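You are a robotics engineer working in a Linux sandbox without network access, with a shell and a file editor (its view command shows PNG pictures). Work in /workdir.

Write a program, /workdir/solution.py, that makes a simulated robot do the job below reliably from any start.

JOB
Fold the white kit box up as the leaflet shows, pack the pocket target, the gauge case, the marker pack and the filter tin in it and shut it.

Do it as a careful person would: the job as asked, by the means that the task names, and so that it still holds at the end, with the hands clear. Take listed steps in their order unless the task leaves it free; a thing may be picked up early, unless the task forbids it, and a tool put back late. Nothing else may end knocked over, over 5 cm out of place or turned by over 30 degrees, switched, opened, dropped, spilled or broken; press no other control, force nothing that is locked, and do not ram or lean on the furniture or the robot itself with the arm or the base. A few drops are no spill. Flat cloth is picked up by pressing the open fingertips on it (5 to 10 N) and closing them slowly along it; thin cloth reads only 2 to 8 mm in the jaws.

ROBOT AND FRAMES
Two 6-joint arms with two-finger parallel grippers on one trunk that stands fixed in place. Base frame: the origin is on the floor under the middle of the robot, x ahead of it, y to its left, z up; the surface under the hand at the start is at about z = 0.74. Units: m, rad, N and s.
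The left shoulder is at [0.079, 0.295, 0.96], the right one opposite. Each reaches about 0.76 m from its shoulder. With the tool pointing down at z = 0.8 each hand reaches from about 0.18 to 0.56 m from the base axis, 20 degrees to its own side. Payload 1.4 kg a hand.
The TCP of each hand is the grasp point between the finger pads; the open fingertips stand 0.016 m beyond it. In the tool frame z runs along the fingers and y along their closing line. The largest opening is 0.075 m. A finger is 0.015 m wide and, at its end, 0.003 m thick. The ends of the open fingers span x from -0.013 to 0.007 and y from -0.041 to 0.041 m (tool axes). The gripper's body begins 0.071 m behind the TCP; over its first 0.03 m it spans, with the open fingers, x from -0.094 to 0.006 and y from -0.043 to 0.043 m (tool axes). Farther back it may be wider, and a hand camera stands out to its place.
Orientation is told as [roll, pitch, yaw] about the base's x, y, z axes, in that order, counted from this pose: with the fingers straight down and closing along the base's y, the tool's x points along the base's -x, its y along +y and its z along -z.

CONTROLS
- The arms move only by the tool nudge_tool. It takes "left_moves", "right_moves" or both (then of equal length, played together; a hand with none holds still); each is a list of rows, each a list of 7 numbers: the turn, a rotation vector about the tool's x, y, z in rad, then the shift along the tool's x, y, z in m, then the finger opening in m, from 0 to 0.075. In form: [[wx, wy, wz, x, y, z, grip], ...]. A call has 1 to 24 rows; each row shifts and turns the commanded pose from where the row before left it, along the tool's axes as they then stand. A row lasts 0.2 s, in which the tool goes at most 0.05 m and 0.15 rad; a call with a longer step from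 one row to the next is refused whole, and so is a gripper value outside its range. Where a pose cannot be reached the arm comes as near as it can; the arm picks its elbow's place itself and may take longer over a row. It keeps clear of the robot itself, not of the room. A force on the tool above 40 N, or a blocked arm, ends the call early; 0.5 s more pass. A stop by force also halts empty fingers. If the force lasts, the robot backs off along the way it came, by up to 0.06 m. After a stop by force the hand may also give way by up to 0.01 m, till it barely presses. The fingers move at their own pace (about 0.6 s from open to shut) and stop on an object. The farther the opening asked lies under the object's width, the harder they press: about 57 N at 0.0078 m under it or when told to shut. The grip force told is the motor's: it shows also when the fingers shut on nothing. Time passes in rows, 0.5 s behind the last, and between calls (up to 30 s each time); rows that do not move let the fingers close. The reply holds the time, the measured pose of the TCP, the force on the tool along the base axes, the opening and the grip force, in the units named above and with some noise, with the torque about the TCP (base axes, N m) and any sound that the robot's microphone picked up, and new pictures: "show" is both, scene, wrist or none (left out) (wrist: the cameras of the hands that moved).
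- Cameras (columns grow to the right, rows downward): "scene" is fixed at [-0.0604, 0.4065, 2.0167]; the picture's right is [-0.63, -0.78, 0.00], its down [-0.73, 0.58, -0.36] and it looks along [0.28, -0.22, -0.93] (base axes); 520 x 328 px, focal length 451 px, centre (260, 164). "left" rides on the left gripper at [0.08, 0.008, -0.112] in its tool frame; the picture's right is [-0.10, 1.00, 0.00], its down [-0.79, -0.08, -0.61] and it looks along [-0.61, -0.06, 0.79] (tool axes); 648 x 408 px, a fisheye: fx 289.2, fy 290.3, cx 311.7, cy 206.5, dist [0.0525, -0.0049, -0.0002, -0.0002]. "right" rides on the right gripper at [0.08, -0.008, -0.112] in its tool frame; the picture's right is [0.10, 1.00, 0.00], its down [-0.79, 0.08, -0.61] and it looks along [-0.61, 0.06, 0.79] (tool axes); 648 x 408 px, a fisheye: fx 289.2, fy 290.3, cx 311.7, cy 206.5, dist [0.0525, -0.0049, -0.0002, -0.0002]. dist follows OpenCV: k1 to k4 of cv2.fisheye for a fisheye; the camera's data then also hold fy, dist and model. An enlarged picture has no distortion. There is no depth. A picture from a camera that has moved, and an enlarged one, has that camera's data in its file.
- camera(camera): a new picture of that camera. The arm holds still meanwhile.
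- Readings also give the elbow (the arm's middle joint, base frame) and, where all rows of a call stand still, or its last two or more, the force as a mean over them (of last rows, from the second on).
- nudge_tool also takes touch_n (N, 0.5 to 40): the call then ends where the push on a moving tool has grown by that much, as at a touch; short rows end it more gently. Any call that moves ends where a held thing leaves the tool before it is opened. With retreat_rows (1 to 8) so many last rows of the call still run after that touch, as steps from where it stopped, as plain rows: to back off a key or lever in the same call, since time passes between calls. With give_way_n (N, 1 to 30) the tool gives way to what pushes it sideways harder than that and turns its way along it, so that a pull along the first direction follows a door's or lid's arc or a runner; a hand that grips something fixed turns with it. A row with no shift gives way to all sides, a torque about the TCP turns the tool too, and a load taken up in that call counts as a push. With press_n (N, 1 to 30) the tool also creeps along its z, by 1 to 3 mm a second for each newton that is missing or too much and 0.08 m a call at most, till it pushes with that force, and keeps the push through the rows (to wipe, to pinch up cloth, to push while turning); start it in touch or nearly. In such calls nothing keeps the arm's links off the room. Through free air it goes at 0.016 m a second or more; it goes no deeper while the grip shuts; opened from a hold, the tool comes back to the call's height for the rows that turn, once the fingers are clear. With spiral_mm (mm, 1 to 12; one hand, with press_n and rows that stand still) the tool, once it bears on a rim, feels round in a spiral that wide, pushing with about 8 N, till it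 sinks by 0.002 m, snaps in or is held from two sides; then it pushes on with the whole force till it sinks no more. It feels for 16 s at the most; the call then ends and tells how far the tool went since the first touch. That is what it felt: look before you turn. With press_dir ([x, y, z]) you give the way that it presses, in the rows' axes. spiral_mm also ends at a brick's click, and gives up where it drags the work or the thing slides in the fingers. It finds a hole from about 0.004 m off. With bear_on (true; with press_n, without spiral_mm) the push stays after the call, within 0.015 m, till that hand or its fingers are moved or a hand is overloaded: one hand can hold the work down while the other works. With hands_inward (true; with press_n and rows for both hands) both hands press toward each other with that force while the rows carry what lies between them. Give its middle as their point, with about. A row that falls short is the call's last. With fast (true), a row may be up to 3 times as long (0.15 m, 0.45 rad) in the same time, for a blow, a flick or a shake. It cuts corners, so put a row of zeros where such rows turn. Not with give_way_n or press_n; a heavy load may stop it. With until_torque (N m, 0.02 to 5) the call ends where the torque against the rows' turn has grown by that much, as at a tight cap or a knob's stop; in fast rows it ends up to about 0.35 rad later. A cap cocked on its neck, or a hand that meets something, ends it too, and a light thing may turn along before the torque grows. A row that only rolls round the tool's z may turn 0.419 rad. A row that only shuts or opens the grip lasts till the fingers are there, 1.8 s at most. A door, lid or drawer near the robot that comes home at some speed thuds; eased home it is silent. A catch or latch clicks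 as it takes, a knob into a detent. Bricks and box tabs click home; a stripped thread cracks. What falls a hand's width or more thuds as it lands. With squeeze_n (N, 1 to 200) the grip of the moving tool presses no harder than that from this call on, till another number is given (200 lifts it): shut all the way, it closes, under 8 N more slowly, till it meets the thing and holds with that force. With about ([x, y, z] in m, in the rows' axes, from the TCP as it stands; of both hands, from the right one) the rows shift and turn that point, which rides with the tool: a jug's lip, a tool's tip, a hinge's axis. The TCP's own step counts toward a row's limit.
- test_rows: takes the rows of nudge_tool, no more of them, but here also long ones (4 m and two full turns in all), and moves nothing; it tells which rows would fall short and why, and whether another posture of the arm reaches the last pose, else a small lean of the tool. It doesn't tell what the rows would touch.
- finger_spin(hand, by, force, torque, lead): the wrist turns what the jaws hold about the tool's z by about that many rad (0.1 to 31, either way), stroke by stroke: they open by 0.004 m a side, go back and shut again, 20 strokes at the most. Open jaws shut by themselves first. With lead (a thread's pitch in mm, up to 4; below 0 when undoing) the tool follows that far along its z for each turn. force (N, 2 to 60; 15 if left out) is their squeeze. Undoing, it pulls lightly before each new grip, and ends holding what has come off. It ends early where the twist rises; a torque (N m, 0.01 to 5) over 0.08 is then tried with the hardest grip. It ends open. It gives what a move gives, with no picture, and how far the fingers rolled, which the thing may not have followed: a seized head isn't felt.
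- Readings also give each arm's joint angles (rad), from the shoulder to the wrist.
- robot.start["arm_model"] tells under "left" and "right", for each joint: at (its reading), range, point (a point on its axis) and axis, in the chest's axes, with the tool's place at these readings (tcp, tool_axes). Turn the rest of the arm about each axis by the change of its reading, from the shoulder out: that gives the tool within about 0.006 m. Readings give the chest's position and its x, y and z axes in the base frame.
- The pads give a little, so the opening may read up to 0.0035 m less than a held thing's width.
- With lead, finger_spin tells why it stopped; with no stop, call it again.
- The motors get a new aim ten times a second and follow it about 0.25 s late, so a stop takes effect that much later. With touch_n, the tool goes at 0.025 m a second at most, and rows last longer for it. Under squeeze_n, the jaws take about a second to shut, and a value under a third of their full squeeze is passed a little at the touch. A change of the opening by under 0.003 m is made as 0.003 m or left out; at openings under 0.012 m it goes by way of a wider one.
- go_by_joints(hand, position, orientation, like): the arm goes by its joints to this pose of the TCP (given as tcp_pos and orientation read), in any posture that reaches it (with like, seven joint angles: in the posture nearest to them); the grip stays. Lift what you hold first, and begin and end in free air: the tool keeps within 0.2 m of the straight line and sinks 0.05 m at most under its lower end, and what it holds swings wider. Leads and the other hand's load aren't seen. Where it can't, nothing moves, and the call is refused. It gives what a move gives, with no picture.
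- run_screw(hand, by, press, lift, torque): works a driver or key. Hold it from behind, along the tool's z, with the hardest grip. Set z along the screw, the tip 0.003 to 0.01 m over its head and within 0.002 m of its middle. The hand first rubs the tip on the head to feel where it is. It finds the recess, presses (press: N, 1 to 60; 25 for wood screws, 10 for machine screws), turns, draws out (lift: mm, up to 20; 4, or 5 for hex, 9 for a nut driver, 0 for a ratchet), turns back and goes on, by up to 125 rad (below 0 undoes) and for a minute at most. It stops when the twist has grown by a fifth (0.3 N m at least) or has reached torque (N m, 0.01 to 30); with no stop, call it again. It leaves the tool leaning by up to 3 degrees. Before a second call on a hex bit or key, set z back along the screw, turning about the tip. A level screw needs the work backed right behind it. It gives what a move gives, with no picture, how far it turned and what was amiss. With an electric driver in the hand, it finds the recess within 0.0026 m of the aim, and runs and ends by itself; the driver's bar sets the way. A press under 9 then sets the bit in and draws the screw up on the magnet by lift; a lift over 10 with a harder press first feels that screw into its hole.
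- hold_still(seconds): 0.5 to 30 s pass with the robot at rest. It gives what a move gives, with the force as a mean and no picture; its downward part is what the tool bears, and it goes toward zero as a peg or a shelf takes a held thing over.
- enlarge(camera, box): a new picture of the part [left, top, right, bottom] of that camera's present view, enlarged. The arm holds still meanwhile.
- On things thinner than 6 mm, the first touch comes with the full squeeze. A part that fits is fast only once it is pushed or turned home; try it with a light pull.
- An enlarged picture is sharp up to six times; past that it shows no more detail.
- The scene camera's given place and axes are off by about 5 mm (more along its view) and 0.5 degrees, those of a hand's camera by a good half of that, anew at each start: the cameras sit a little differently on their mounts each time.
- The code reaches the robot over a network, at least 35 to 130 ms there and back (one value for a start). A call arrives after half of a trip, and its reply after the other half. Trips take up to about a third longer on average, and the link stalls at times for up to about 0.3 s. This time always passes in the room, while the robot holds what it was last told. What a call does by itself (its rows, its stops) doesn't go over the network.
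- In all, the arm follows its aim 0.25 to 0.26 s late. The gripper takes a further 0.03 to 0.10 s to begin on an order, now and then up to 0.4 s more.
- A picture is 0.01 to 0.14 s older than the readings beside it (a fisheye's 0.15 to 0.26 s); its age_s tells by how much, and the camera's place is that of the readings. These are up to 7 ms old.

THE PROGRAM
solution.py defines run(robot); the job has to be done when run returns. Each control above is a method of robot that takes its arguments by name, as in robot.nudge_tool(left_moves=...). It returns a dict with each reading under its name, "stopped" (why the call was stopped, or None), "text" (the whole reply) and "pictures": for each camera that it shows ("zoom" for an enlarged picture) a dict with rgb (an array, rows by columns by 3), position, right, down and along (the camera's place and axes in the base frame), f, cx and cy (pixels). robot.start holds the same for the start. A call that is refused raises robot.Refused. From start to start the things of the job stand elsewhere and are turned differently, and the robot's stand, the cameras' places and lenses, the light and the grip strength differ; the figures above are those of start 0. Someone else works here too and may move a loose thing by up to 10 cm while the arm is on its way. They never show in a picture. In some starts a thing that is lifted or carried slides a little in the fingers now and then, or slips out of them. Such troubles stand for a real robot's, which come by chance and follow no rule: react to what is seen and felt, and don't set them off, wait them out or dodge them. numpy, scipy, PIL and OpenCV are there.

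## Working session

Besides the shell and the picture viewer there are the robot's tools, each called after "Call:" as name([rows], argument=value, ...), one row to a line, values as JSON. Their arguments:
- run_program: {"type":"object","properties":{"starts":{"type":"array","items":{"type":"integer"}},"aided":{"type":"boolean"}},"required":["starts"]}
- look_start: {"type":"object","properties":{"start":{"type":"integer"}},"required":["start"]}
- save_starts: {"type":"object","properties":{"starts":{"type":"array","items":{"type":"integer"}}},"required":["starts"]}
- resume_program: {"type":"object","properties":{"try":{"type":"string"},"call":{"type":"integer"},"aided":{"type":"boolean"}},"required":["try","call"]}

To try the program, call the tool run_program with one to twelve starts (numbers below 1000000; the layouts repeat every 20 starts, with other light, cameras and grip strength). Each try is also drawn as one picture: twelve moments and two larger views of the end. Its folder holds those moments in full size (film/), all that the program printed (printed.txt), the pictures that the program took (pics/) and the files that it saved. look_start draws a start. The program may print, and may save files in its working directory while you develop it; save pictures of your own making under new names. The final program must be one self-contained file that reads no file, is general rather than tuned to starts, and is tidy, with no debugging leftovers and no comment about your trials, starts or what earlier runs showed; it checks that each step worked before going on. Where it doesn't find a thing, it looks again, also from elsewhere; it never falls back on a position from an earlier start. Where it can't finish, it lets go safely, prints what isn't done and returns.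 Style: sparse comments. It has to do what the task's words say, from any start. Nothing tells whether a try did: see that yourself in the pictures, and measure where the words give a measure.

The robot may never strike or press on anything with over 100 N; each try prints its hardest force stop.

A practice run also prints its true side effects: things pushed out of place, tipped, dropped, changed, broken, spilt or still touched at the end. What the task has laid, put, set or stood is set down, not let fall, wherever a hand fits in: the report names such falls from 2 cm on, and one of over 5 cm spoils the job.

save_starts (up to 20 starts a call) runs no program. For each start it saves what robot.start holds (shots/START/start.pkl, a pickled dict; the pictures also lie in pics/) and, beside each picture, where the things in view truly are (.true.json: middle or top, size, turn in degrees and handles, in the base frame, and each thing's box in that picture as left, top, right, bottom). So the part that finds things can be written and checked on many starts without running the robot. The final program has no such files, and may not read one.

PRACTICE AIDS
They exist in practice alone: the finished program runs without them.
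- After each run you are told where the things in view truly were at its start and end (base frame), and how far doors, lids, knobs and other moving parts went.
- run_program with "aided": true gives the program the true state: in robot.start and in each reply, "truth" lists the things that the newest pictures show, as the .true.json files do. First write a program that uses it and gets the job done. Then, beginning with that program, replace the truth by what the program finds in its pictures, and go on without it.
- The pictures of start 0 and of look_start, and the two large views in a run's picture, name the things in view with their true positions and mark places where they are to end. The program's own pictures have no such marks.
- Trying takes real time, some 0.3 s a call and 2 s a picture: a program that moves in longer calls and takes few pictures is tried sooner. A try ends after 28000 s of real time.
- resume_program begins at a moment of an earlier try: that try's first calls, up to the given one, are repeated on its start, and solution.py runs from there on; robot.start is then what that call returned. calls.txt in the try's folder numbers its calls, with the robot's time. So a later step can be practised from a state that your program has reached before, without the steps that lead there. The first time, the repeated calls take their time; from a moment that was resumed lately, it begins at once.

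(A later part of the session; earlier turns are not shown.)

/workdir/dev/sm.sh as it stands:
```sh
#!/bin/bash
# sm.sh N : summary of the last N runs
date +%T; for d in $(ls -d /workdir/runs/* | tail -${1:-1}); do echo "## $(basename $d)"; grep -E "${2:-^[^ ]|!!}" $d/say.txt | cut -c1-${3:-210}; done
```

```bash
cd /workdir/dev; ./sm.sh 2 "^[^ ]" 150 | head -150
```

```text
06:24:23
## 098_start0
edge 155.0 boff [ 4.  -0.4 -0. ]
== saved survey at call 24 t=61
look 27 sides.bring_near [349 301 175]  
look 38 sides.side [350 301 175] sideL=10 
look 55 sides.side [341 300 176]  
look 66 sides.side [335 300 176] sideL=14 
look 76 sides.side [310 302 177] sideL=27 
look 86 sides.side [294 301 178] sideL=32 
look 105 sides.side [349 387 -177] sideL=78 
look 118 sides.side [349 387 -177] sideL=95 fearL=-40 bearL=-40 
look 130 sides.place [371 389 -180] sideL=90 
FAULT 134 sides left hand out of reach, approached as far as the arm can: row 5 (row 5: the arm would meet the robot's body; short by 0.008 m and 0.01
look 140 sides.side [370 389 -180]  
FAULT 144 sides left hand out of reach, approached as far as the arm can: row 5 (row 5: the arm would meet the robot's body; short by 0.008 m and 0.01
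look 150 sides.side [370 389 -180]  
FAULT 154 sides left hand out of reach, approached as far as the arm can: row 5 (row 5: the arm would meet the robot's body; short by 0.007 m and 0.01
look 160 sides.side [370 389 -180]  
FAULT 164 sides left hand out of reach, approached as far as the arm can: row 5 (row 5: the arm would meet the robot's body; short by 0.007 m and 0.01
look 170 sides.side [369 388 -180]  
FAULT 174 sides left hand out of reach, approached as far as the arm can: row 5 (row 5: the arm would meet the robot's body; short by 0.008 m and 0.03
look 180 sides.side [369 388 -180]  
FAULT 184 sides left hand out of reach, approached as far as the arm can: row 5 (row 5: the arm would meet the robot's body; short by 0.009 m and 0.03
look 190 sides.side [369 388 -180]  
FAULT 194 sides left hand out of reach, approached as far as the arm can: row 5 (row 5: the arm would meet the robot's body; short by 0.009 m and 0.03
look 200 sides.side [368 388 -180]  
FAULT 204 sides left hand out of reach, approached as far as the arm can: row 5 (row 5: the arm would meet the robot's body; short by 0.009 m and 0.03
look 210 sides.side [368 388 -180]  
FAULT 214 sides left hand out of reach, approached as far as the arm can: row 5 (row 5: the arm would meet the robot's body; short by 0.009 m and 0.03
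look 220 sides.side [368 388 -179]  
FAULT 224 sides left hand out of reach, approached as far as the arm can: row 5 (row 5: the arm would meet the robot's body; short by 0.009 m and 0.03
look 230 sides.side [368 388 -179]  
FAULT 234 sides left hand out of reach, approached as far as the arm can: row 5 (row 5: the arm would meet the robot's body; short by 0.007 m and 0.01
look 240 sides.side [367 388 -179]  
FAULT 244 sides left hand out of reach, approached as far as the arm can: row 5 (row 5: the arm would meet the robot's body; short by 0.008 m and 0.03
END FAILED 246 Unfinished('a side does not stand') ['sides', 'repeat']
FAULT 246  a side does not stand ['sides', 'repeat']
## 098_start6
edge 300.0 boff [ 2.9 -1.9 -0.5]
== saved survey at call 24 t=62
look 27 sides.bring_near [525 225 141]  
look 38 sides.side [525 225 141] sideR=18 
look 48 sides.side [538 213 141] sideR=35 
look 67 sides.side [426 318 180] sideR=77 
look 79 sides.side [426 318 180] sideR=91 fearR=-30 bearR=-30 
look 91 sides.place [403 318 180]  
look 102 sides.side [402 318 180] sideL=9 
look 113 sides.side [391 317 -180] sideL=17 
look 127 sides.side [366 316 -178] sideL=79 
look 140 sides.side [366 316 -178] sideL=94 fearL=-39 bearL=-39 
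look 152 sides.place [396 320 -180] sideL=90 
== saved sides at call 152 t=376
look 158 ears.ear [396 320 -180]  
look 171 ears.ear [395 321 -180] fearL=87 
look 184 ears.ear [395 321 -180] fearR=89 
look 187 ears.ear [395 321 -180]  
look 200 ears.ear [395 321 -180] bearR=88 
look 213 ears.ear [394 321 -180] bearL=89 
== saved ears at call 213 t=561
look 216 front_wall.front [394 321 -180]  
look 227 front_wall.front [394 321 -180] top=4 inner=12 fearL=83 
look 243 front_wall.front [395 321 -180] front=45 inner=44 fearL=89 
look 269 front_wall.front [395 322 -180] front=52 top=38 inner=78 
FAULT 288 front_wall stopped in row 2 (left hand): the force on the tool passed its limit at 42 N (the readings are from after the stop); the commande
look 299 front_wall.front [393 322 -179] sideL=92 
FAULT 318 front_wall stopped in row 2 (left hand): the force on the tool passed its limit at 44 N (the readings are from after the stop); the commande
look 329 front_wall.front [393 323 -179] fearR=93 fearL=92 
FAULT 348 front_wall stopped in row 2 (left hand): the force on the tool passed its limit at 44 N (the readings are from after the stop); the commande
look 359 front_wall.front [393 323 -179]  
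FAULT 377 front_wall stopped in row 3 (left hand): the force on the tool passed its limit at 41 N (the readings are from after the stop); the commande
look 388 front_wall.front [392 323 -179]  
FAULT 407 front_wall stopped in row 2 (left hand): the force on the tool passed its limit at 42 N (the readings are from after the stop); the commande
look 418 front_wall.front [391 323 -179] fearR=89 fearL=89 
FAULT 437 front_wall stopped in row 2 (left hand): the force on the tool passed its limit at 43 N (the readings are from after the stop); the commande
look 448 front_wall.front [389 323 -178]  
FAULT 460 front_wall stopped in row 2 (left hand): the force on the tool passed its limit at 40 N (the readings are from after the stop); the commande
look 471 front_wall.front [389 322 -178] fearR=93 fearL=92 
FAULT 490 front_wall stopped in row 2 (left hand): the force on the tool passed its limit at 44 N (the readings are from after the stop); the commande
look 501 front_wall.front [389 322 -178]  
FAULT 519 front_wall stopped in row 3 (left hand): the force on the tool passed its limit at 41 N (the readings are from after the stop); the commande
END FAILED 523 Unfinished('the tabs of the front wall are not in') ['front_wall', 'repeat']
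FAULT 523  the tabs of the front wall are not in ['front_wall', 'repeat']
```

```bash
cd /workdir/runs; f(){ awk -v a=$2 -v b=$3 '($1+0>=a && $1+0<=b)' $1/say.txt | grep -vE "view.swing|swing   $" | cut -c1-${4:-150}; }; f 098_start0 39 134; echo; f 098_start6 39 64
```

```text
  40 take.swing L[-133 -10 52] e[3 -0 -3] F[-1 1 3] w[0 -1 -0] o42.0/0   
  41 side.take L[-122 -9 9] e[3 1 -0] F[-0 0 1] w[0 -0 0] o42.0/0   
  42 side.take L[-126 -8 5] e[-0 2 -1] F[-0 -0 -1] w[0 0 0] o15.2/0 BOX[340 300 175] sideL=8  
  43 side.take L[-97 -7 30] e[-5 3 -5] F[0 -0 -0] w[1 1 -0] o0.0/40 BOX[338 300 175]  
  44 side.carry L[-100 -109 35] e[-4 -1 0] F[-0 0 2] w[-0 1 -0] o0.0/40   
  45 side.carry L[-97 -109 35] e[-4 -1 0] F[0 1 2] w[-0 1 -0] o0.0/40   
  46 side.carry L[-101 -109 37] e[-4 -0 2] F[-0 0 1] w[-0 1 -0] o0.0/40   
  47 side.flatten L[-30 -2 2] e[46 8 -26] F[-1 -2 -11] w[2 -10 1] o0.0/41   
  48 side.flatten L[-34 -3 3] e[29 7 -16] F[1 -1 -13] w[2 -6 0] o13.8/0   
  49 side.flatten L[-40 -3 2] e[18 7 -14] F[3 -0 -17] w[2 -4 0] o24.3/0   
  50 flatten.wait   
  51 side.flatten L[-87 -9 31] e[2 1 -1] F[-1 -1 -2] w[0 -1 1] o33.3/0   
  52 side.flatten L[-90 -10 73] e[-1 -0 1] F[-0 -0 -1] w[-0 0 0] o33.3/0   
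  57 lever.swing L[-103 -9 69] e[2 1 -2] F[-0 -0 -0] w[0 -0 0] o75.0/0   
  58 side.lever L[-108 -9 3] e[0 1 -2] F[0 -0 -0] w[0 -0 -0] o75.0/0   
  59 side.lever L[-100 -9 -5] e[8 1 -7] F[4 -0 -24] w[1 -2 0] o74.6/0   
  60 side.lever L[-98 -8 -3] e[7 2 -4] F[4 -0 -24] w[1 -1 0] o67.0/16   
  61 side.lever L[-89 -8 8] e[10 2 -8] F[1 -1 -14] w[1 -2 0] o39.2/0 BOX[331 299 176] sideL=14  
  62 side.lever L[-98 -9 13] e[-4 -1 2] F[1 0 -2] w[-0 1 0] o49.4/0   
  63 side.lever L[-93 -8 79] e[1 -1 -2] F[-0 0 1] w[0 -0 0] o49.6/0   
  68 take.swing L[-133 -7 54] e[4 3 -2] F[-0 -0 2] w[0 -1 -0] o42.6/0   
  69 side.take L[-122 -7 8] e[1 3 -2] F[-0 -0 1] w[0 -0 -0] o42.6/0   
  70 side.take L[-122 -7 9] e[2 3 1] F[-0 -1 -5] w[0 -1 -0] o16.8/8 BOX[328 299 176] sideL=22  
  71 side.take L[-97 -8 32] e[-5 2 -3] F[-0 -0 -1] w[0 1 0] o7.8/18 BOX[315 303 176] sideL=60  
  72 take.let_go L[-93 -9 34] e[-1 1 -1] F[0 0 2] w[0 1 0] o50.0/0 BOX[306 302 177] sideL=27  
  73 take.let_go L[-92 -9 85] e[-1 1 0] F[-0 -0 -1] w[0 -0 0] o50.0/0   
  78 take.swing L[-133 -9 61] e[3 1 -1] F[-1 0 1] w[-0 -1 -0] o38.0/0   
  79 side.take L[-120 -8 17] e[1 2 0] F[0 -0 -0] w[-0 -0 -0] o38.0/0   
  80 side.take L[-120 -8 15] e[1 2 2] F[-0 -0 -4] w[-0 -0 0] o11.6/12 BOX[302 302 177] sideL=30  
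  81 side.take L[-103 -9 34] e[-11 1 -1] F[0 0 -1] w[0 2 0] o6.5/15 sideL=69  
  82 take.let_go L[-95 -10 35] e[-4 -0 -0] F[1 0 1] w[0 1 0] o50.0/0 BOX[290 301 178] sideL=32  
  83 take.let_go L[-90 -10 84] e[2 -0 -1] F[0 0 1] w[-0 -0 0] o50.0/0   
  88 take.swing L[-136 -8 62] e[0 2 -3] F[1 -1 -2] w[-0 -1 -0] o35.0/0   
  89 side.take L[-122 -8 19] e[-2 2 -1] F[1 -1 -4] w[-0 -0 -0] o35.0/0   
  91 side.take L[-116 -6 23] e[4 4 6] F[-0 -1 -6] w[0 -1 0] o8.3/6 sideL=43  
  92 side.take L[-90 -9 37] e[2 1 2] F[-2 -1 -7] w[0 -1 0] o2.0/57 sideL=89  
  93 side.carry L[-167 -102 37] e[5 3 2] F[-2 -1 -3] w[0 -1 0] o2.0/57 BOX[366 389 -180]  
  94 side.carry L[-169 -104 36] e[8 4 1] F[-2 -1 -3] w[0 -2 0] o2.0/57   
  95 side.carry L[-169 -102 37] e[1 2 2] F[-1 -1 -3] w[0 -0 0] o2.0/57   
  96 side.flatten L[-63 -7 29] e[10 3 -3] F[-1 -2 -15] w[0 -2 1] o1.9/57 sideL=122  
  97 side.flatten L[-55 -6 15] e[5 4 -7] F[4 0 -9] w[1 -1 -0] o11.6/4 sideL=139 fearL=-5 bearL=-6  
  98 side.flatten L[-58 -5 8] e[-3 5 -11] F[5 1 -12] w[2 1 -0] o20.7/3   
  99 flatten.wait   
  100 side.flatten L[-86 -9 34] e[3 1 -3] F[-0 -0 -0] w[0 -1 0] o33.8/0 BOX[345 387 -177] sideL=78 fearL=-1 bearL=-1  
  101 side.flatten L[-89 -10 76] e[-0 0 -1] F[-0 -0 -1] w[-0 -0 0] o33.8/0   
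  107 crush.swing L[-100 -8 87] e[1 2 -1] F[-0 -0 1] w[-0 -0 0] o0.0/40   
  108 side.crush L[-101 -9 51] e[0 1 -1] F[-0 0 0] w[-0 -0 0] o0.0/40   
  109 side.crush L[-99 -9 47] e[0 1 -2] F[1 0 -3] w[-0 0 -0] o0.0/40   
  110 side.crush L[-52 -9 32] e[4 1 -2] F[-0 0 -10] w[-0 -1 -0] o0.0/40 sideL=139 fearL=-6 bearL=-6  
  111 side.crush L[-49 -9 27] e[5 1 -4] F[-0 0 -16] w[-0 -1 -0] o0.0/40 sideL=146 fearL=-20 bearL=-20  
  112 side.crush L[-45 -9 22] e[6 1 -4] F[-0 0 -22] w[0 -1 -0] o0.0/40 sideL=152 fearL=-38 bearL=-38  
  113 side.crush L[-41 -9 13] e[8 1 -8] F[-0 0 -25] w[0 -2 -0] o0.0/40 sideL=163 fearL=-78 bearL=-79  
  114 side.crush L[-86 -11 48] e[4 -1 -1] F[-0 -0 -0] w[0 -1 0] o0.0/40 sideL=95 fearL=-40 bearL=-40  
  115 side.crush L[-90 -11 86] e[0 -1 -3] F[0 0 2] w[0 0 0] o0.0/41   
  120 place.swing L[-93 46 87] e[-4 1 -1] F[0 0 -1] w[0 0 -0] o40.3/0   
  121 sides.place L[-88 45 27] e[1 0 -1] F[0 -0 1] w[0 0 0] o40.3/0   
  122 place.set_grip L[-88 45 27] e[1 0 -1] F[0 -0 1] w[0 0 0] o2.1/56 BOX[342 387 -177] sideL=90  
  123 place.carry L[-108 47 26] e[5 -1 -2] F[-0 -0 1] w[0 -1 0] o2.1/57 BOX[363 391 -180]  
  124 place.carry L[-112 50 27] e[6 1 -1] F[-0 -1 2] w[0 -1 -0] o2.1/57 BOX[367 389 -180]  
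  125 place.carry L[-112 50 27] e[0 0 -1] F[0 -0 2] w[-0 0 0] o2.1/57   
  126 place.let_go L[-87 48 27] e[1 0 -1] F[0 -1 3] w[-0 0 0] o49.6/0   
  127 place.let_go L[-88 47 77] e[-0 0 -1] F[0 -0 1] w[-0 0 0] o49.6/0   
  132 lever.swing L[104 -11 73] e[-1 -1 2] F[-0 -0 -1] w[0 0 -0] o74.6/0   
  133 side.lever L[106 -10 6] e[-3 -0 1] F[-0 -0 -2] w[0 0 -0] o74.6/0   
  134 side.lever L[114 -7 0] e[-0 0 0] F[0 0 0] w[-0 -0 -0] o74.5/0   !! left hand out of reach, approached as far as the arm can: row 5 (row 5: the a

  40 take.swing L[109 36 51] e[-1 1 -1] F[0 -0 -1] w[-0 -0 0] o70.9/0   
  41 side.take L[111 37 3] e[1 2 -0] F[-0 -0 0] w[0 -0 -0] o70.9/0   
  42 side.take L[111 36 6] e[-3 1 2] F[0 -1 -4] w[0 1 -1] o37.3/2 BOX[526 224 141] sideR=22  
  43 side.take L[98 36 33] e[7 1 -2] F[1 1 1] w[1 -1 0] o6.7/18 sideR=71  
  44 take.let_go L[95 37 32] e[4 2 -3] F[-0 -0 0] w[1 -1 0] o49.9/0 BOX[535 215 141] sideR=35  
  45 take.let_go L[91 35 85] e[-1 0 -0] F[0 -0 1] w[0 0 0] o49.9/0   
  50 take.swing L[120 36 65] e[-1 1 0] F[-0 -0 -1] w[0 -0 -0] o41.8/0   
  51 side.take L[117 37 17] e[-1 2 -1] F[0 -0 -1] w[0 0 0] o41.8/0   
  53 side.take L[114 37 24] e[-5 2 7] F[-0 -1 -6] w[0 1 -0] o12.1/6   
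  54 side.take L[96 37 34] e[5 2 -1] F[1 0 -2] w[0 -1 -0] o3.2/14 BOX[534 217 141] sideR=86  
  55 side.carry L[207 83 35] e[-4 -1 -0] F[1 1 -0] w[-0 0 -1] o2.9/12 BOX[412 319 178]  
  56 side.carry L[209 84 35] e[-6 -1 0] F[1 1 0] w[-0 1 -1] o2.9/12 BOX[410 320 178]  
  57 side.carry L[209 85 35] e[0 1 -0] F[1 1 1] w[0 0 -1] o2.9/12   
  58 side.flatten L[63 38 27] e[-12 3 -1] F[-3 -1 -9] w[0 3 -1] o2.9/12 sideR=121  
  59 side.flatten L[53 39 17] e[-9 4 -3] F[-3 -0 -12] w[1 2 -0] o14.4/3 sideR=138 bearR=-5 fearR=-5  
  60 side.flatten L[63 40 7] e[6 5 -10] F[-3 0 -14] w[2 -1 1] o21.6/4 sideR=135 bearR=-2 fearR=-2  
  61 flatten.wait   
  62 side.flatten L[87 38 31] e[-2 3 -3] F[0 -0 4] w[1 1 0] o32.0/0 BOX[424 320 180] sideR=78  
  63 side.flatten L[91 36 71] e[2 1 -2] F[-0 -0 2] w[1 -0 0] o32.0/0   
```

```bash
cd /workdir/runs; f(){ awk -v a=$2 -v b=$3 '($1+0>=a && $1+0<=b)' $1/say.txt | grep -vE "view.swing|swing   $" | cut -c1-${4:-150}; }; f 098_start6 228 296; grep -n "def " ../dev/job.py | sed -n 1,60p | tr '\n' ' ' | cut -c1-1500
```

```text
  229 take.swing L[16 -193 54] e[1 0 -3] F[-0 0 0] w[0 -1 0] o38.0/0   
  230 front.take L[16 -172 11] e[1 0 -2] F[0 0 -1] w[0 -0 -0] o38.0/0   
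  231 front.take L[15 -176 12] e[-0 -3 3] F[0 1 -6] w[-0 -0 0] o11.7/11 inner=18  
  232 front.take L[14 -142 39] e[-1 -3 3] F[-0 -1 -3] w[-1 1 1] o2.0/58 inner=75 top=15  
  233 front.raise_front L[14 -130 40] e[-1 3 -1] F[0 3 -0] w[0 0 1] o2.0/58 inner=83  
  234 front.raise_front L[13 -118 49] e[-2 3 -3] F[0 5 -1] w[0 1 0] o2.0/58 inner=86 front=13  
  235 front.raise_front L[13 -104 60] e[-2 -0 -2] F[0 6 -1] w[-0 1 0] o2.0/58 BOX[392 323 -180]t3 inner=93 front=21  
  236 front.raise_front L[12 -78 69] e[-3 2 -1] F[1 5 -2] w[0 1 -0] o2.0/58 BOX[392 323 -180] inner=74 top=12 front=59 fearL=87  
  237 front.raise_front L[12 -52 74] e[-3 4 -1] F[1 3 -3] w[0 1 -0] o2.0/58 inner=52 top=8 front=87 fearL=89  
  238 front.raise_front L[14 -117 78] e[-1 -0 -2] F[0 0 1] w[-0 0 0] o2.0/58 inner=44 top=5 front=47  
  239 raise_front.let_go L[15 -117 79] e[-0 -0 -0] F[-0 0 -0] w[0 -0 -0] o50.6/0 front=45  
  240 raise_front.let_go L[15 -116 130] e[0 0 0] F[-0 -0 -0] w[0 -0 -0] o50.6/0   
  245 roll_in.swing L[56 -160 109] e[1 1 -1] F[-0 -0 0] w[0 -0 -0] o50.6/0   
  246 front.roll_in L[56 -160 70] e[1 0 -1] F[-0 0 -0] w[0 -0 -0] o50.6/0   
  247 front.roll_in L[57 -132 72] e[2 2 -2] F[-0 1 -0] w[1 -1 0] o50.6/0 inner=51 front=55  
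  248 front.roll_in L[57 -106 71] e[2 1 -5] F[-0 1 -1] w[0 -1 0] o50.4/0 inner=58 top=7 front=70  
  249 front.roll_in L[55 -83 57] e[0 -3 -9] F[-0 0 -2] w[-1 -0 -0] o50.6/0 top=10 inner=72 front=83  
  250 front.roll_in L[55 -85 44] e[-0 -11 -11] F[-0 -1 -3] w[-3 -0 -0] o50.6/0 top=14 inner=96 front=82  
  251 front.roll_in L[55 -89 34] e[-0 -14 -10] F[-0 -1 -5] w[-3 -0 -0] o50.6/0 inner=117  
  252 front.roll_in L[55 -91 26] e[0 -14 -8] F[-1 -3 -4] w[-3 0 0] o45.4/1 inner=132 front=89  
  253 front.roll_in L[55 -88 22] e[-0 -10 -5] F[-0 -4 -4] w[-2 0 0] o40.1/1 inner=137 front=90  
  254 front.roll_in L[55 -78 17] e[-0 5 -9] F[0 -1 -3] w[1 0 0] o29.9/0   
  255 front.roll_in L[55 -79 17] e[-0 4 -8] F[0 -1 -0] w[1 0 0] o23.2/9 top=17  
  256 front.roll_in L[54 -82 16] e[-1 1 -8] F[0 0 -1] w[0 0 0] o15.8/14 inner=130 top=36  
  257 front.roll_in L[54 -85 16] e[-1 -2 -7] F[-0 1 -1] w[-0 0 1] o8.1/58 inner=124 top=55  
  258 front.seat_tabs L[55 -83 17] e[-3 0 -0] F[0 -0 1] w[0 1 0] o12.4/5 top=48  
  259 front.seat_tabs L[57 -83 14] e[-1 -0 -3] F[4 -0 -6] w[-0 0 -0] o12.4/5   
  260 front.seat_tabs L[58 -84 14] e[-0 -0 -3] F[8 -0 -14] w[-0 -0 -0] o12.4/5 inner=122 top=52  
  261 front.seat_tabs L[60 -84 13] e[2 -0 -4] F[10 -0 -16] w[-0 -1 -0] o12.2/4 top=54  
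  262 front.seat_tabs L[62 -83 11] e[4 -0 -6] F[12 -0 -19] w[-0 -1 -0] o12.2/4 inner=106 top=70  
  263 front.seat_tabs L[62 -84 11] e[3 -0 -6] F[12 -0 -19] w[-0 -1 -1] o11.0/14   
  264 front.seat_tabs L[63 -84 9] e[5 -0 -8] F[13 -0 -21] w[-0 -2 -1] o11.0/13   
  265 front.seat_tabs L[63 -84 9] e[5 -0 -8] F[13 -0 -21] w[-0 -2 -1] o13.9/0 inner=108  
  266 front.seat_tabs L[59 -80 78] e[1 4 -2] F[-0 -1 2] w[1 -0 -0] o40.0/0 BOX[392 322 -180]t9 inner=80 top=39 front=66 lid=4  
  271 roll_in.swing L[58 -106 98] e[3 2 -0] F[-0 -0 0] w[0 -1 0] o50.0/0   
  272 front.roll_in L[56 -107 57] e[1 0 -1] F[-0 0 -0] w[-0 -0 0] o50.0/0   
  273 front.roll_in L[57 -93 42] e[2 4 -0] F[-0 0 0] w[1 -1 0] o49.9/0 fearR=91 inner=82 front=56  
  274 front.roll_in L[56 -91 40] e[1 -1 4] F[0 3 -8] w[1 -1 1] o49.9/0 fearR=105 front=59 fearL=97  
  275 front.roll_in L[57 -89 38] e[2 -8 15] F[1 5 -21] w[0 -1 1] o50.0/0 fearR=112 inner=85 top=37 front=62 sideR=92 fearL=110  
  276 front.roll_in L[56 -90 41] e[1 -10 17] F[0 1 -20] w[-1 -0 1] o50.2/1   
  277 front.roll_in L[57 -91 43] e[2 -10 17] F[-0 -2 -22] w[-2 -0 1] o50.2/1   
  278 front.roll_in L[56 -89 46] e[1 -10 17] F[-0 -4 -20] w[-2 -0 1] o45.5/2   
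  279 front.roll_in L[57 -89 47] e[2 -10 21] F[-1 -5 -20] w[-2 -0 1] o42.3/15 inner=94 top=27 front=64  
  280 front.roll_in L[56 -90 48] e[1 -7 22] F[-0 -0 -23] w[-1 -1 1] o33.8/20 inner=89 top=32 fearL=92  
  281 front.roll_in L[55 -91 49] e[0 -8 24] F[-0 -0 -22] w[-2 -1 0] o26.3/23 inner=84 top=36 front=67  
  282 front.roll_in L[56 -95 49] e[1 -12 25] F[-0 0 -22] w[-3 -1 0] o16.4/14 fearR=110 top=46 inner=75 front=64  
  283 front.roll_in L[55 -96 47] e[-0 -13 24] F[-0 0 -22] w[-3 -0 0] o0.0/41 BOX[392 324 -180]t3 flap=3 fearR=96 inner=73 top=49 front=58 lid=-2 fearL
  284 front.seat_tabs L[53 -103 50] e[-5 -19 33] F[5 2 -15] w[-4 -0 -2] o12.1/0 fearR=92  
  285 front.seat_tabs L[56 -102 49] e[-2 -19 32] F[9 2 -21] w[-5 -1 -3] o11.9/0   
  286 front.seat_tabs L[59 -104 46] e[1 -20 29] F[13 1 -28] w[-5 -3 -4] o11.9/0 fearR=89 front=56  
  287 front.seat_tabs L[59 -104 45] e[1 -21 28] F[16 0 -32] w[-6 -3 -4] o11.9/0   
  288 front.seat_tabs L[62 -109 56] e[0 -1 -0] F[0 0 0] w[0 0 0] o12.2/0 BOX[390 324 -179] flap=1 top=39 front=52 lid=-0  !! stopped in row 2 (left ha
  289 recover.set_grip L[61 -111 55] e[-1 -2 -1] F[-1 1 2] w[-0 0 0] o32.2/0 R[1 320 4] e[2 2 -2] F[0 0 -8] w[0 -0 -0] o0.0/44 top=42 inner=81 front=5
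  290 recover.rise L[60 -86 112] e[-1 1 -10] F[-4 0 8] w[1 1 2] o32.2/0 R[1 320 4] e[2 2 -2] F[0 0 -8] w[0 -0 -0] o0.0/45 inner=79 top=39 front=52  
  291 recover.rise R[-0 320 5] e[-1 -0 1] F[-0 -0 -5] w[0 0 -1] o0.0/44   
  292 recover.rise R[40 356 117] e[3 2 -5] F[-0 -0 0] w[1 -1 -0] o0.0/44 sideL=92  
  294 press.swing R[1 317 91] e[1 1 -2] F[0 0 1] w[0 -0 -0] o0.0/44   
  295 hold.press R[3 320 4] e[3 4 -2] F[-1 -0 -10] w[1 -1 -0] o0.0/44   
1:def unit(v): return np.asarray(v,float)/np.linalg.norm(v) 2:def tool(z,cam): 7:    def __init__(s,o,ax,out,up): s.o,s.ax,s.out,s.up=o,ax,out,up 8:    def way(s,deg): return s.out*np.cos(np.radians(deg))+s.up*np.sin(np.radians(deg)) 10:    def RB(s): return rv([0,0,s.box[2]]) 11:    def W(s,X,Y,Z=0.): return np.r_[s.box[:2],TABLE]+s.RB()@np.array([X,Y,Z])*MM 12:    def B(s,p): return s.RB().T@(p-np.r_[s.box[:2],TABLE])/MM 13:    def D(s,X,Y,Z=0.): return s.RB()@np.array([X,Y,Z],float) 14:    def crease(s,name,at): 20:    def upright(s,h,pts,spin=0.,least=0.): 27:    def rise(s,h,z=.11): 33:    def press(s,h,p,R,force): 37:    def park(s,h): 39:    def lever(s,h,name,at,cam,last=48.,inset=.011,squeeze=15.,press=20.,assist=4.,parts=1): 44:        def pose(t,more,V,P=0.,dz=0.): 61:    def erect(s,h,name,at,cam,depth=.016,tilt=25.): 67:        def pose(deg,hand,more=0.,V=3.,off=0.,dz=0.): 76:    def most(s,h,pose,lo,hi): 79:    def take(s,h,name,at,cam): 83:    def slide(s,h,to): 88:    def let_go(s,h): 90:    def overfold(s,h,name,at,cam,r,last): 96:    def ear(s,h,name,last=150.,far=.039,depth=.014,wait=0,flip=1): 100:        def pose(deg,wall,grip,M=0.,dz=0.): 116:    def hold(s,h,X,Y,force=9.,spin=0.): 118:    def on(s,name,X,Y,Z=0.,**ang): 122:    def raise_front(s,h,X=15.): 124:        def pose(f,total,H,V,M): 130:    def roll_in(s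,h,X=0.,r=38.): 133:        def pose(f,total,tilt,grip,H,V,gap=0.): 145:    def flatten(s,h,name,at,cam,r,turn=122.,last=152.,heavy=20.,parts=1)
```

```bash
cd /workdir/src; wc -l *.py; cat a_geom.py
```

```text
  226 a_geom.py
  220 b_see.py
  310 c_arm.py
  258 d_fold.py
  491 e_job.py
 1505 total
"""Fold the white kit box, pack the four goods in it and shut it.

The hand cameras fit a hinged model of the card to its edges. Every step looks
first, acts on what it saw, and is done again until a new look shows it done.
Box coordinates are in mm from the middle of the base: X to its right side,
Y to the lid, Z up from the table. Angles are in degrees unless they are joints.
"""
import re
from contextlib import suppress

import cv2
import numpy as np
from scipy.ndimage import distance_transform_edt, map_coordinates
from scipy.optimize import least_squares
from scipy.spatial.transform import Rotation

MM = 0.001
TABLE = 0.74
HALF = 1.5 * MM  # half the card's thickness
UP = np.array([0.0, 0.0, 1.0])
DOWN = np.diag([-1.0, 1.0, -1.0])  # the tool's axes at orientation zero


class Fault(Exception):
    """A move was refused, stopped or fell short."""


class Unfinished(Exception):
    """A step cannot be completed."""


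# ---------------------------------------------------------------- geometry

def sin(deg):
    return np.sin(np.radians(deg))


def cos(deg):
    return np.cos(np.radians(deg))


def wrap(deg):
    return (deg + 180) % 360 - 180


def norm(v):
    return float(np.linalg.norm(v))


def unit(v):
    return np.asarray(v, float) / norm(v)


def skew(a):
    return np.array([[0, -a[2], a[1]], [a[2], 0, -a[0]], [-a[1], a[0], 0]])


def matrix(rotvec):
    return Rotation.from_rotvec(np.asarray(rotvec, float)).as_matrix()


def rotvec(R):
    return Rotation.from_matrix(R).as_rotvec()


def about(axis, deg):
    K = skew(axis)
    return np.eye(3) + sin(deg) * K + (1 - cos(deg)) * K @ K


def tool(along, camera_side):
    """Tool axes with the fingers along one direction and the camera toward another."""
    z = unit(along)
    x = unit(camera_side - z * (z @ camera_side))
    return np.array([x, np.cross(z, x), z]).T


def inside(polygon, xy):
    a, b = polygon, np.roll(polygon, -1, 0)
    x, y = xy[:, :1], xy[:, 1:2]
    rise = np.where(b[:, 1] == a[:, 1], 1, b[:, 1] - a[:, 1])
    crossing = a[:, 0] + (y - a[:, 1]) * (b[:, 0] - a[:, 0]) / rise
    return (((a[:, 1] > y) != (b[:, 1] > y)) & (x < crossing)).sum(1) % 2 == 1


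# ---------------------------------------------------------------- the card

def blank_panels():
    """name: (parent, a point of its crease, the crease's axis, its outline on the flat blank)"""
    def both(*half):
        return list(half) + [(-x, y) for x, y in half[::-1]]

    panels = {
        'base': (None, None, None, both((91.5, -86.5), (91.5, 86.5))),
        'front': ('base', (0, -86.5), (-1, 0), both((92.5, -134.7), (92.5, -94), (91.2, -86.5))),
        'top': ('front', (0, -134.7), (-1, 0), both((88.7, -141.5), (88.7, -134.7))),
        'inner': ('top', (0, -141.5), (-1, 0), both(
            (32, -187.1), (34.5, -190.1), (65.5, -190.1), (68, -187.1), (85.7, -187.1), (88.7, -141.5))),
        'back': ('base', (0, 86.5), (1, 0), both((91.1, 86.5), (91.1, 134.7))),
        'lid': ('back', (0, 134.7), (1, 0), both((87.3, 134.7), (87.3, 297.5))),
        'flap': ('lid', (0, 297.7), (1, 0), both((81.6, 297.5), (70.3, 335.8))),
    }
    side = [(91.5, -83.2), (139, -83.2), (139, 83.2), (91.5, 83.2)]
    front_ear = [(94, -142.9), (127.2, -142.9), (137.1, -122.8), (137.1, -83.2), (94, -83.2)]
    back_ear = [(93.8, 83.2), (137.1, 83.2), (137.1, 118.3), (127, 138.4), (93.8, 138.4)]
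    wing = [(87.3, 140), (95, 141.8), (105.4, 149.6), (116.7, 164.8), (126.4, 183.8), (126.4, 274), (87.3, 290)]
    for end, s in (('R', 1), ('L', -1)):
        def mirror(outline):
            return [(s * x, y) for x, y in outline][::s]
        panels['side' + end] = ('base', (s * 91.5, 0), (0, -s), mirror(side))
        panels['fear' + end] = ('side' + end, (0, -83.2), (-1, 0), mirror(front_ear))
        panels['bear' + end] = ('side' + end, (0, 83.2), (1, 0), mirror(back_ear))
        panels['wing' + end] = ('lid', (s * 87, 0), (0, -s), mirror(wing))
    return panels


PANELS = blank_panels()
NAMES = list(PANELS)
OUTLINES = {name: np.array(panel[3]) * MM for name, panel in PANELS.items()}
SLOTS = [np.array([(a, -77.5), (b, -77.5), (b, -81.5), (a, -81.5)]) * MM for a, b in ((32, 68), (-68, -32))]


def hangs_on(panel, crease):
    return panel is not None and (panel == crease or hangs_on(PANELS[panel][0], crease))


def edge_samples(step=4 * MM):
    """Rows (panel, x, y, tangent x, tangent y) along the cut edges of the flat blank."""
    rows = []
    for k, name in enumerate(NAMES):
        for outline in [OUTLINES[name]] + (SLOTS if name == 'base' else []):
            for a, b in zip(outline, np.roll(outline, -1, 0)):
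                n, t = round(norm(b - a) / step), unit(b - a)
                for f in (np.arange(n) + 0.5) / max(n, 1):
                    p = a + f * (b - a)
                    beyond = (p + 0.3 * MM * np.array([t[1], -t[0]]))[None]
                    if not any(inside(OUTLINES[other], beyond)[0] for other in NAMES if other != name):
                        rows.append((k, *p, *t))
    return np.array(rows)


EDGES = edge_samples()
OWNER = EDGES[:, 0].astype(int)
MOVED_BY = {crease: np.array([hangs_on(name, crease) for name in NAMES]) for crease in NAMES}


class Crease:
    """A point of a crease, its axis, and how far from it a panel's edge lies."""

    def __init__(self, point, axis, up, width):
        self.point, self.axis, self.up, self.width = point, axis, up, width
        self.out = np.cross(up, axis)

    def way(self, deg):
        return self.out * cos(deg) + self.up * sin(deg)

    def edge(self, deg):
        return self.point + self.width * self.way(deg) - HALF * self.way(deg + 90)


class Box:
    """Where the card lies on the table, and how far each crease is folded."""

    def __init__(self, pose, angles=()):
        self.pose = np.array(pose, float)
        self.angles = {**dict.fromkeys(NAMES[1:], 0.0), **dict(angles)}
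        self.R = about(UP, self.pose[2])
        self.frames = {'base': (self.R, self.at(0, 0, 1.5))}
        for name in NAMES[1:]:
            parent, point, axis, _ = PANELS[name]
            R, t = self.frames[parent]
            Q, o = about([*axis, 0], self.angles[name]), np.r_[point, 0] * MM
            self.frames[name] = (R @ Q, t + R @ (o - Q @ o))

    def __getitem__(self, name):
        """A crease's angle; 'roll' is the wall top and the inner wall together."""
        return self.angles['top'] + self.angles['inner'] if name == 'roll' else self.angles[name]

    def bent(self, **angles):
        return Box(self.pose, {**self.angles, **angles})

    def moved(self, pose):
        return Box(pose, self.angles)

    def at(self, X, Y, Z=0.0):
        return np.r_[self.pose[:2], TABLE] + self.way(X, Y, Z) * MM

    def way(self, X, Y, Z=0.0):
        return self.R @ np.array([X, Y, Z], float)

    def local(self, p):
        return (p - self.at(0, 0)) @ self.R / MM

    def on(self, name, X, Y, Z=0.0):
        """Where a point of the flat blank has gone with its panel, and that panel's axes."""
        R, t = self.frames[name]
        return t + R @ np.array([X, Y, Z]) * MM, R

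    def crease(self, name, edge):
        parent, point, axis, _ = ('front', (0, -139), (-1, 0), None) if name == 'roll' else PANELS[name]
        point, axis, edge = np.r_[point, 0.0], np.r_[axis, 0.0], np.r_[edge, 0.0]
        foot = point + axis * ((edge - point) @ axis)
        p, R = self.on(parent, *foot)
        return Crease(p, R @ axis, R @ UP, norm(edge - foot) * MM)

    def rim(self, face=np.zeros(len(NAMES))):
        """Points of the cut edges, with their tangents, outward directions and panel normals."""
        R, t = (np.array(v)[OWNER] for v in zip(*self.frames.values()))
        points = t + np.einsum('nij,nj->ni', R, np.c_[EDGES[:, 1:3], face[OWNER] * HALF])
        tangents = np.einsum('nij,nj->ni', R[:, :, :2], EDGES[:, 3:5])
        return points, tangents, np.cross(tangents, R[:, :, 2]), R[:, :, 2]

    def cuts(self, eye, points, owner=None, reach=np.inf):
        """Whether the card crosses the rays through these points, within `reach` times their length."""
        hit = np.zeros(len(points), bool)
        for k, (name, (R, t)) in enumerate(self.frames.items()):
            e, Q = (eye - t) @ R, (points - t) @ R
            drop = e[2] - Q[:, 2]
            s = (e[2] - np.sign(e[2]) * HALF) / np.where(np.abs(drop) < 1e-9, 1e-9, drop)
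            xy = e[:2] + s[:, None] * (Q[:, :2] - e[:2])
            outline = OUTLINES[name]
            near = (s > 0) & (s < reach) & ~hit & (xy > outline.min(0)).all(1) & (xy < outline.max(0)).all(1)
            if owner is not None:
                near &= owner != k
            hit[near] = inside(outline, xy[near])
        return hit
```

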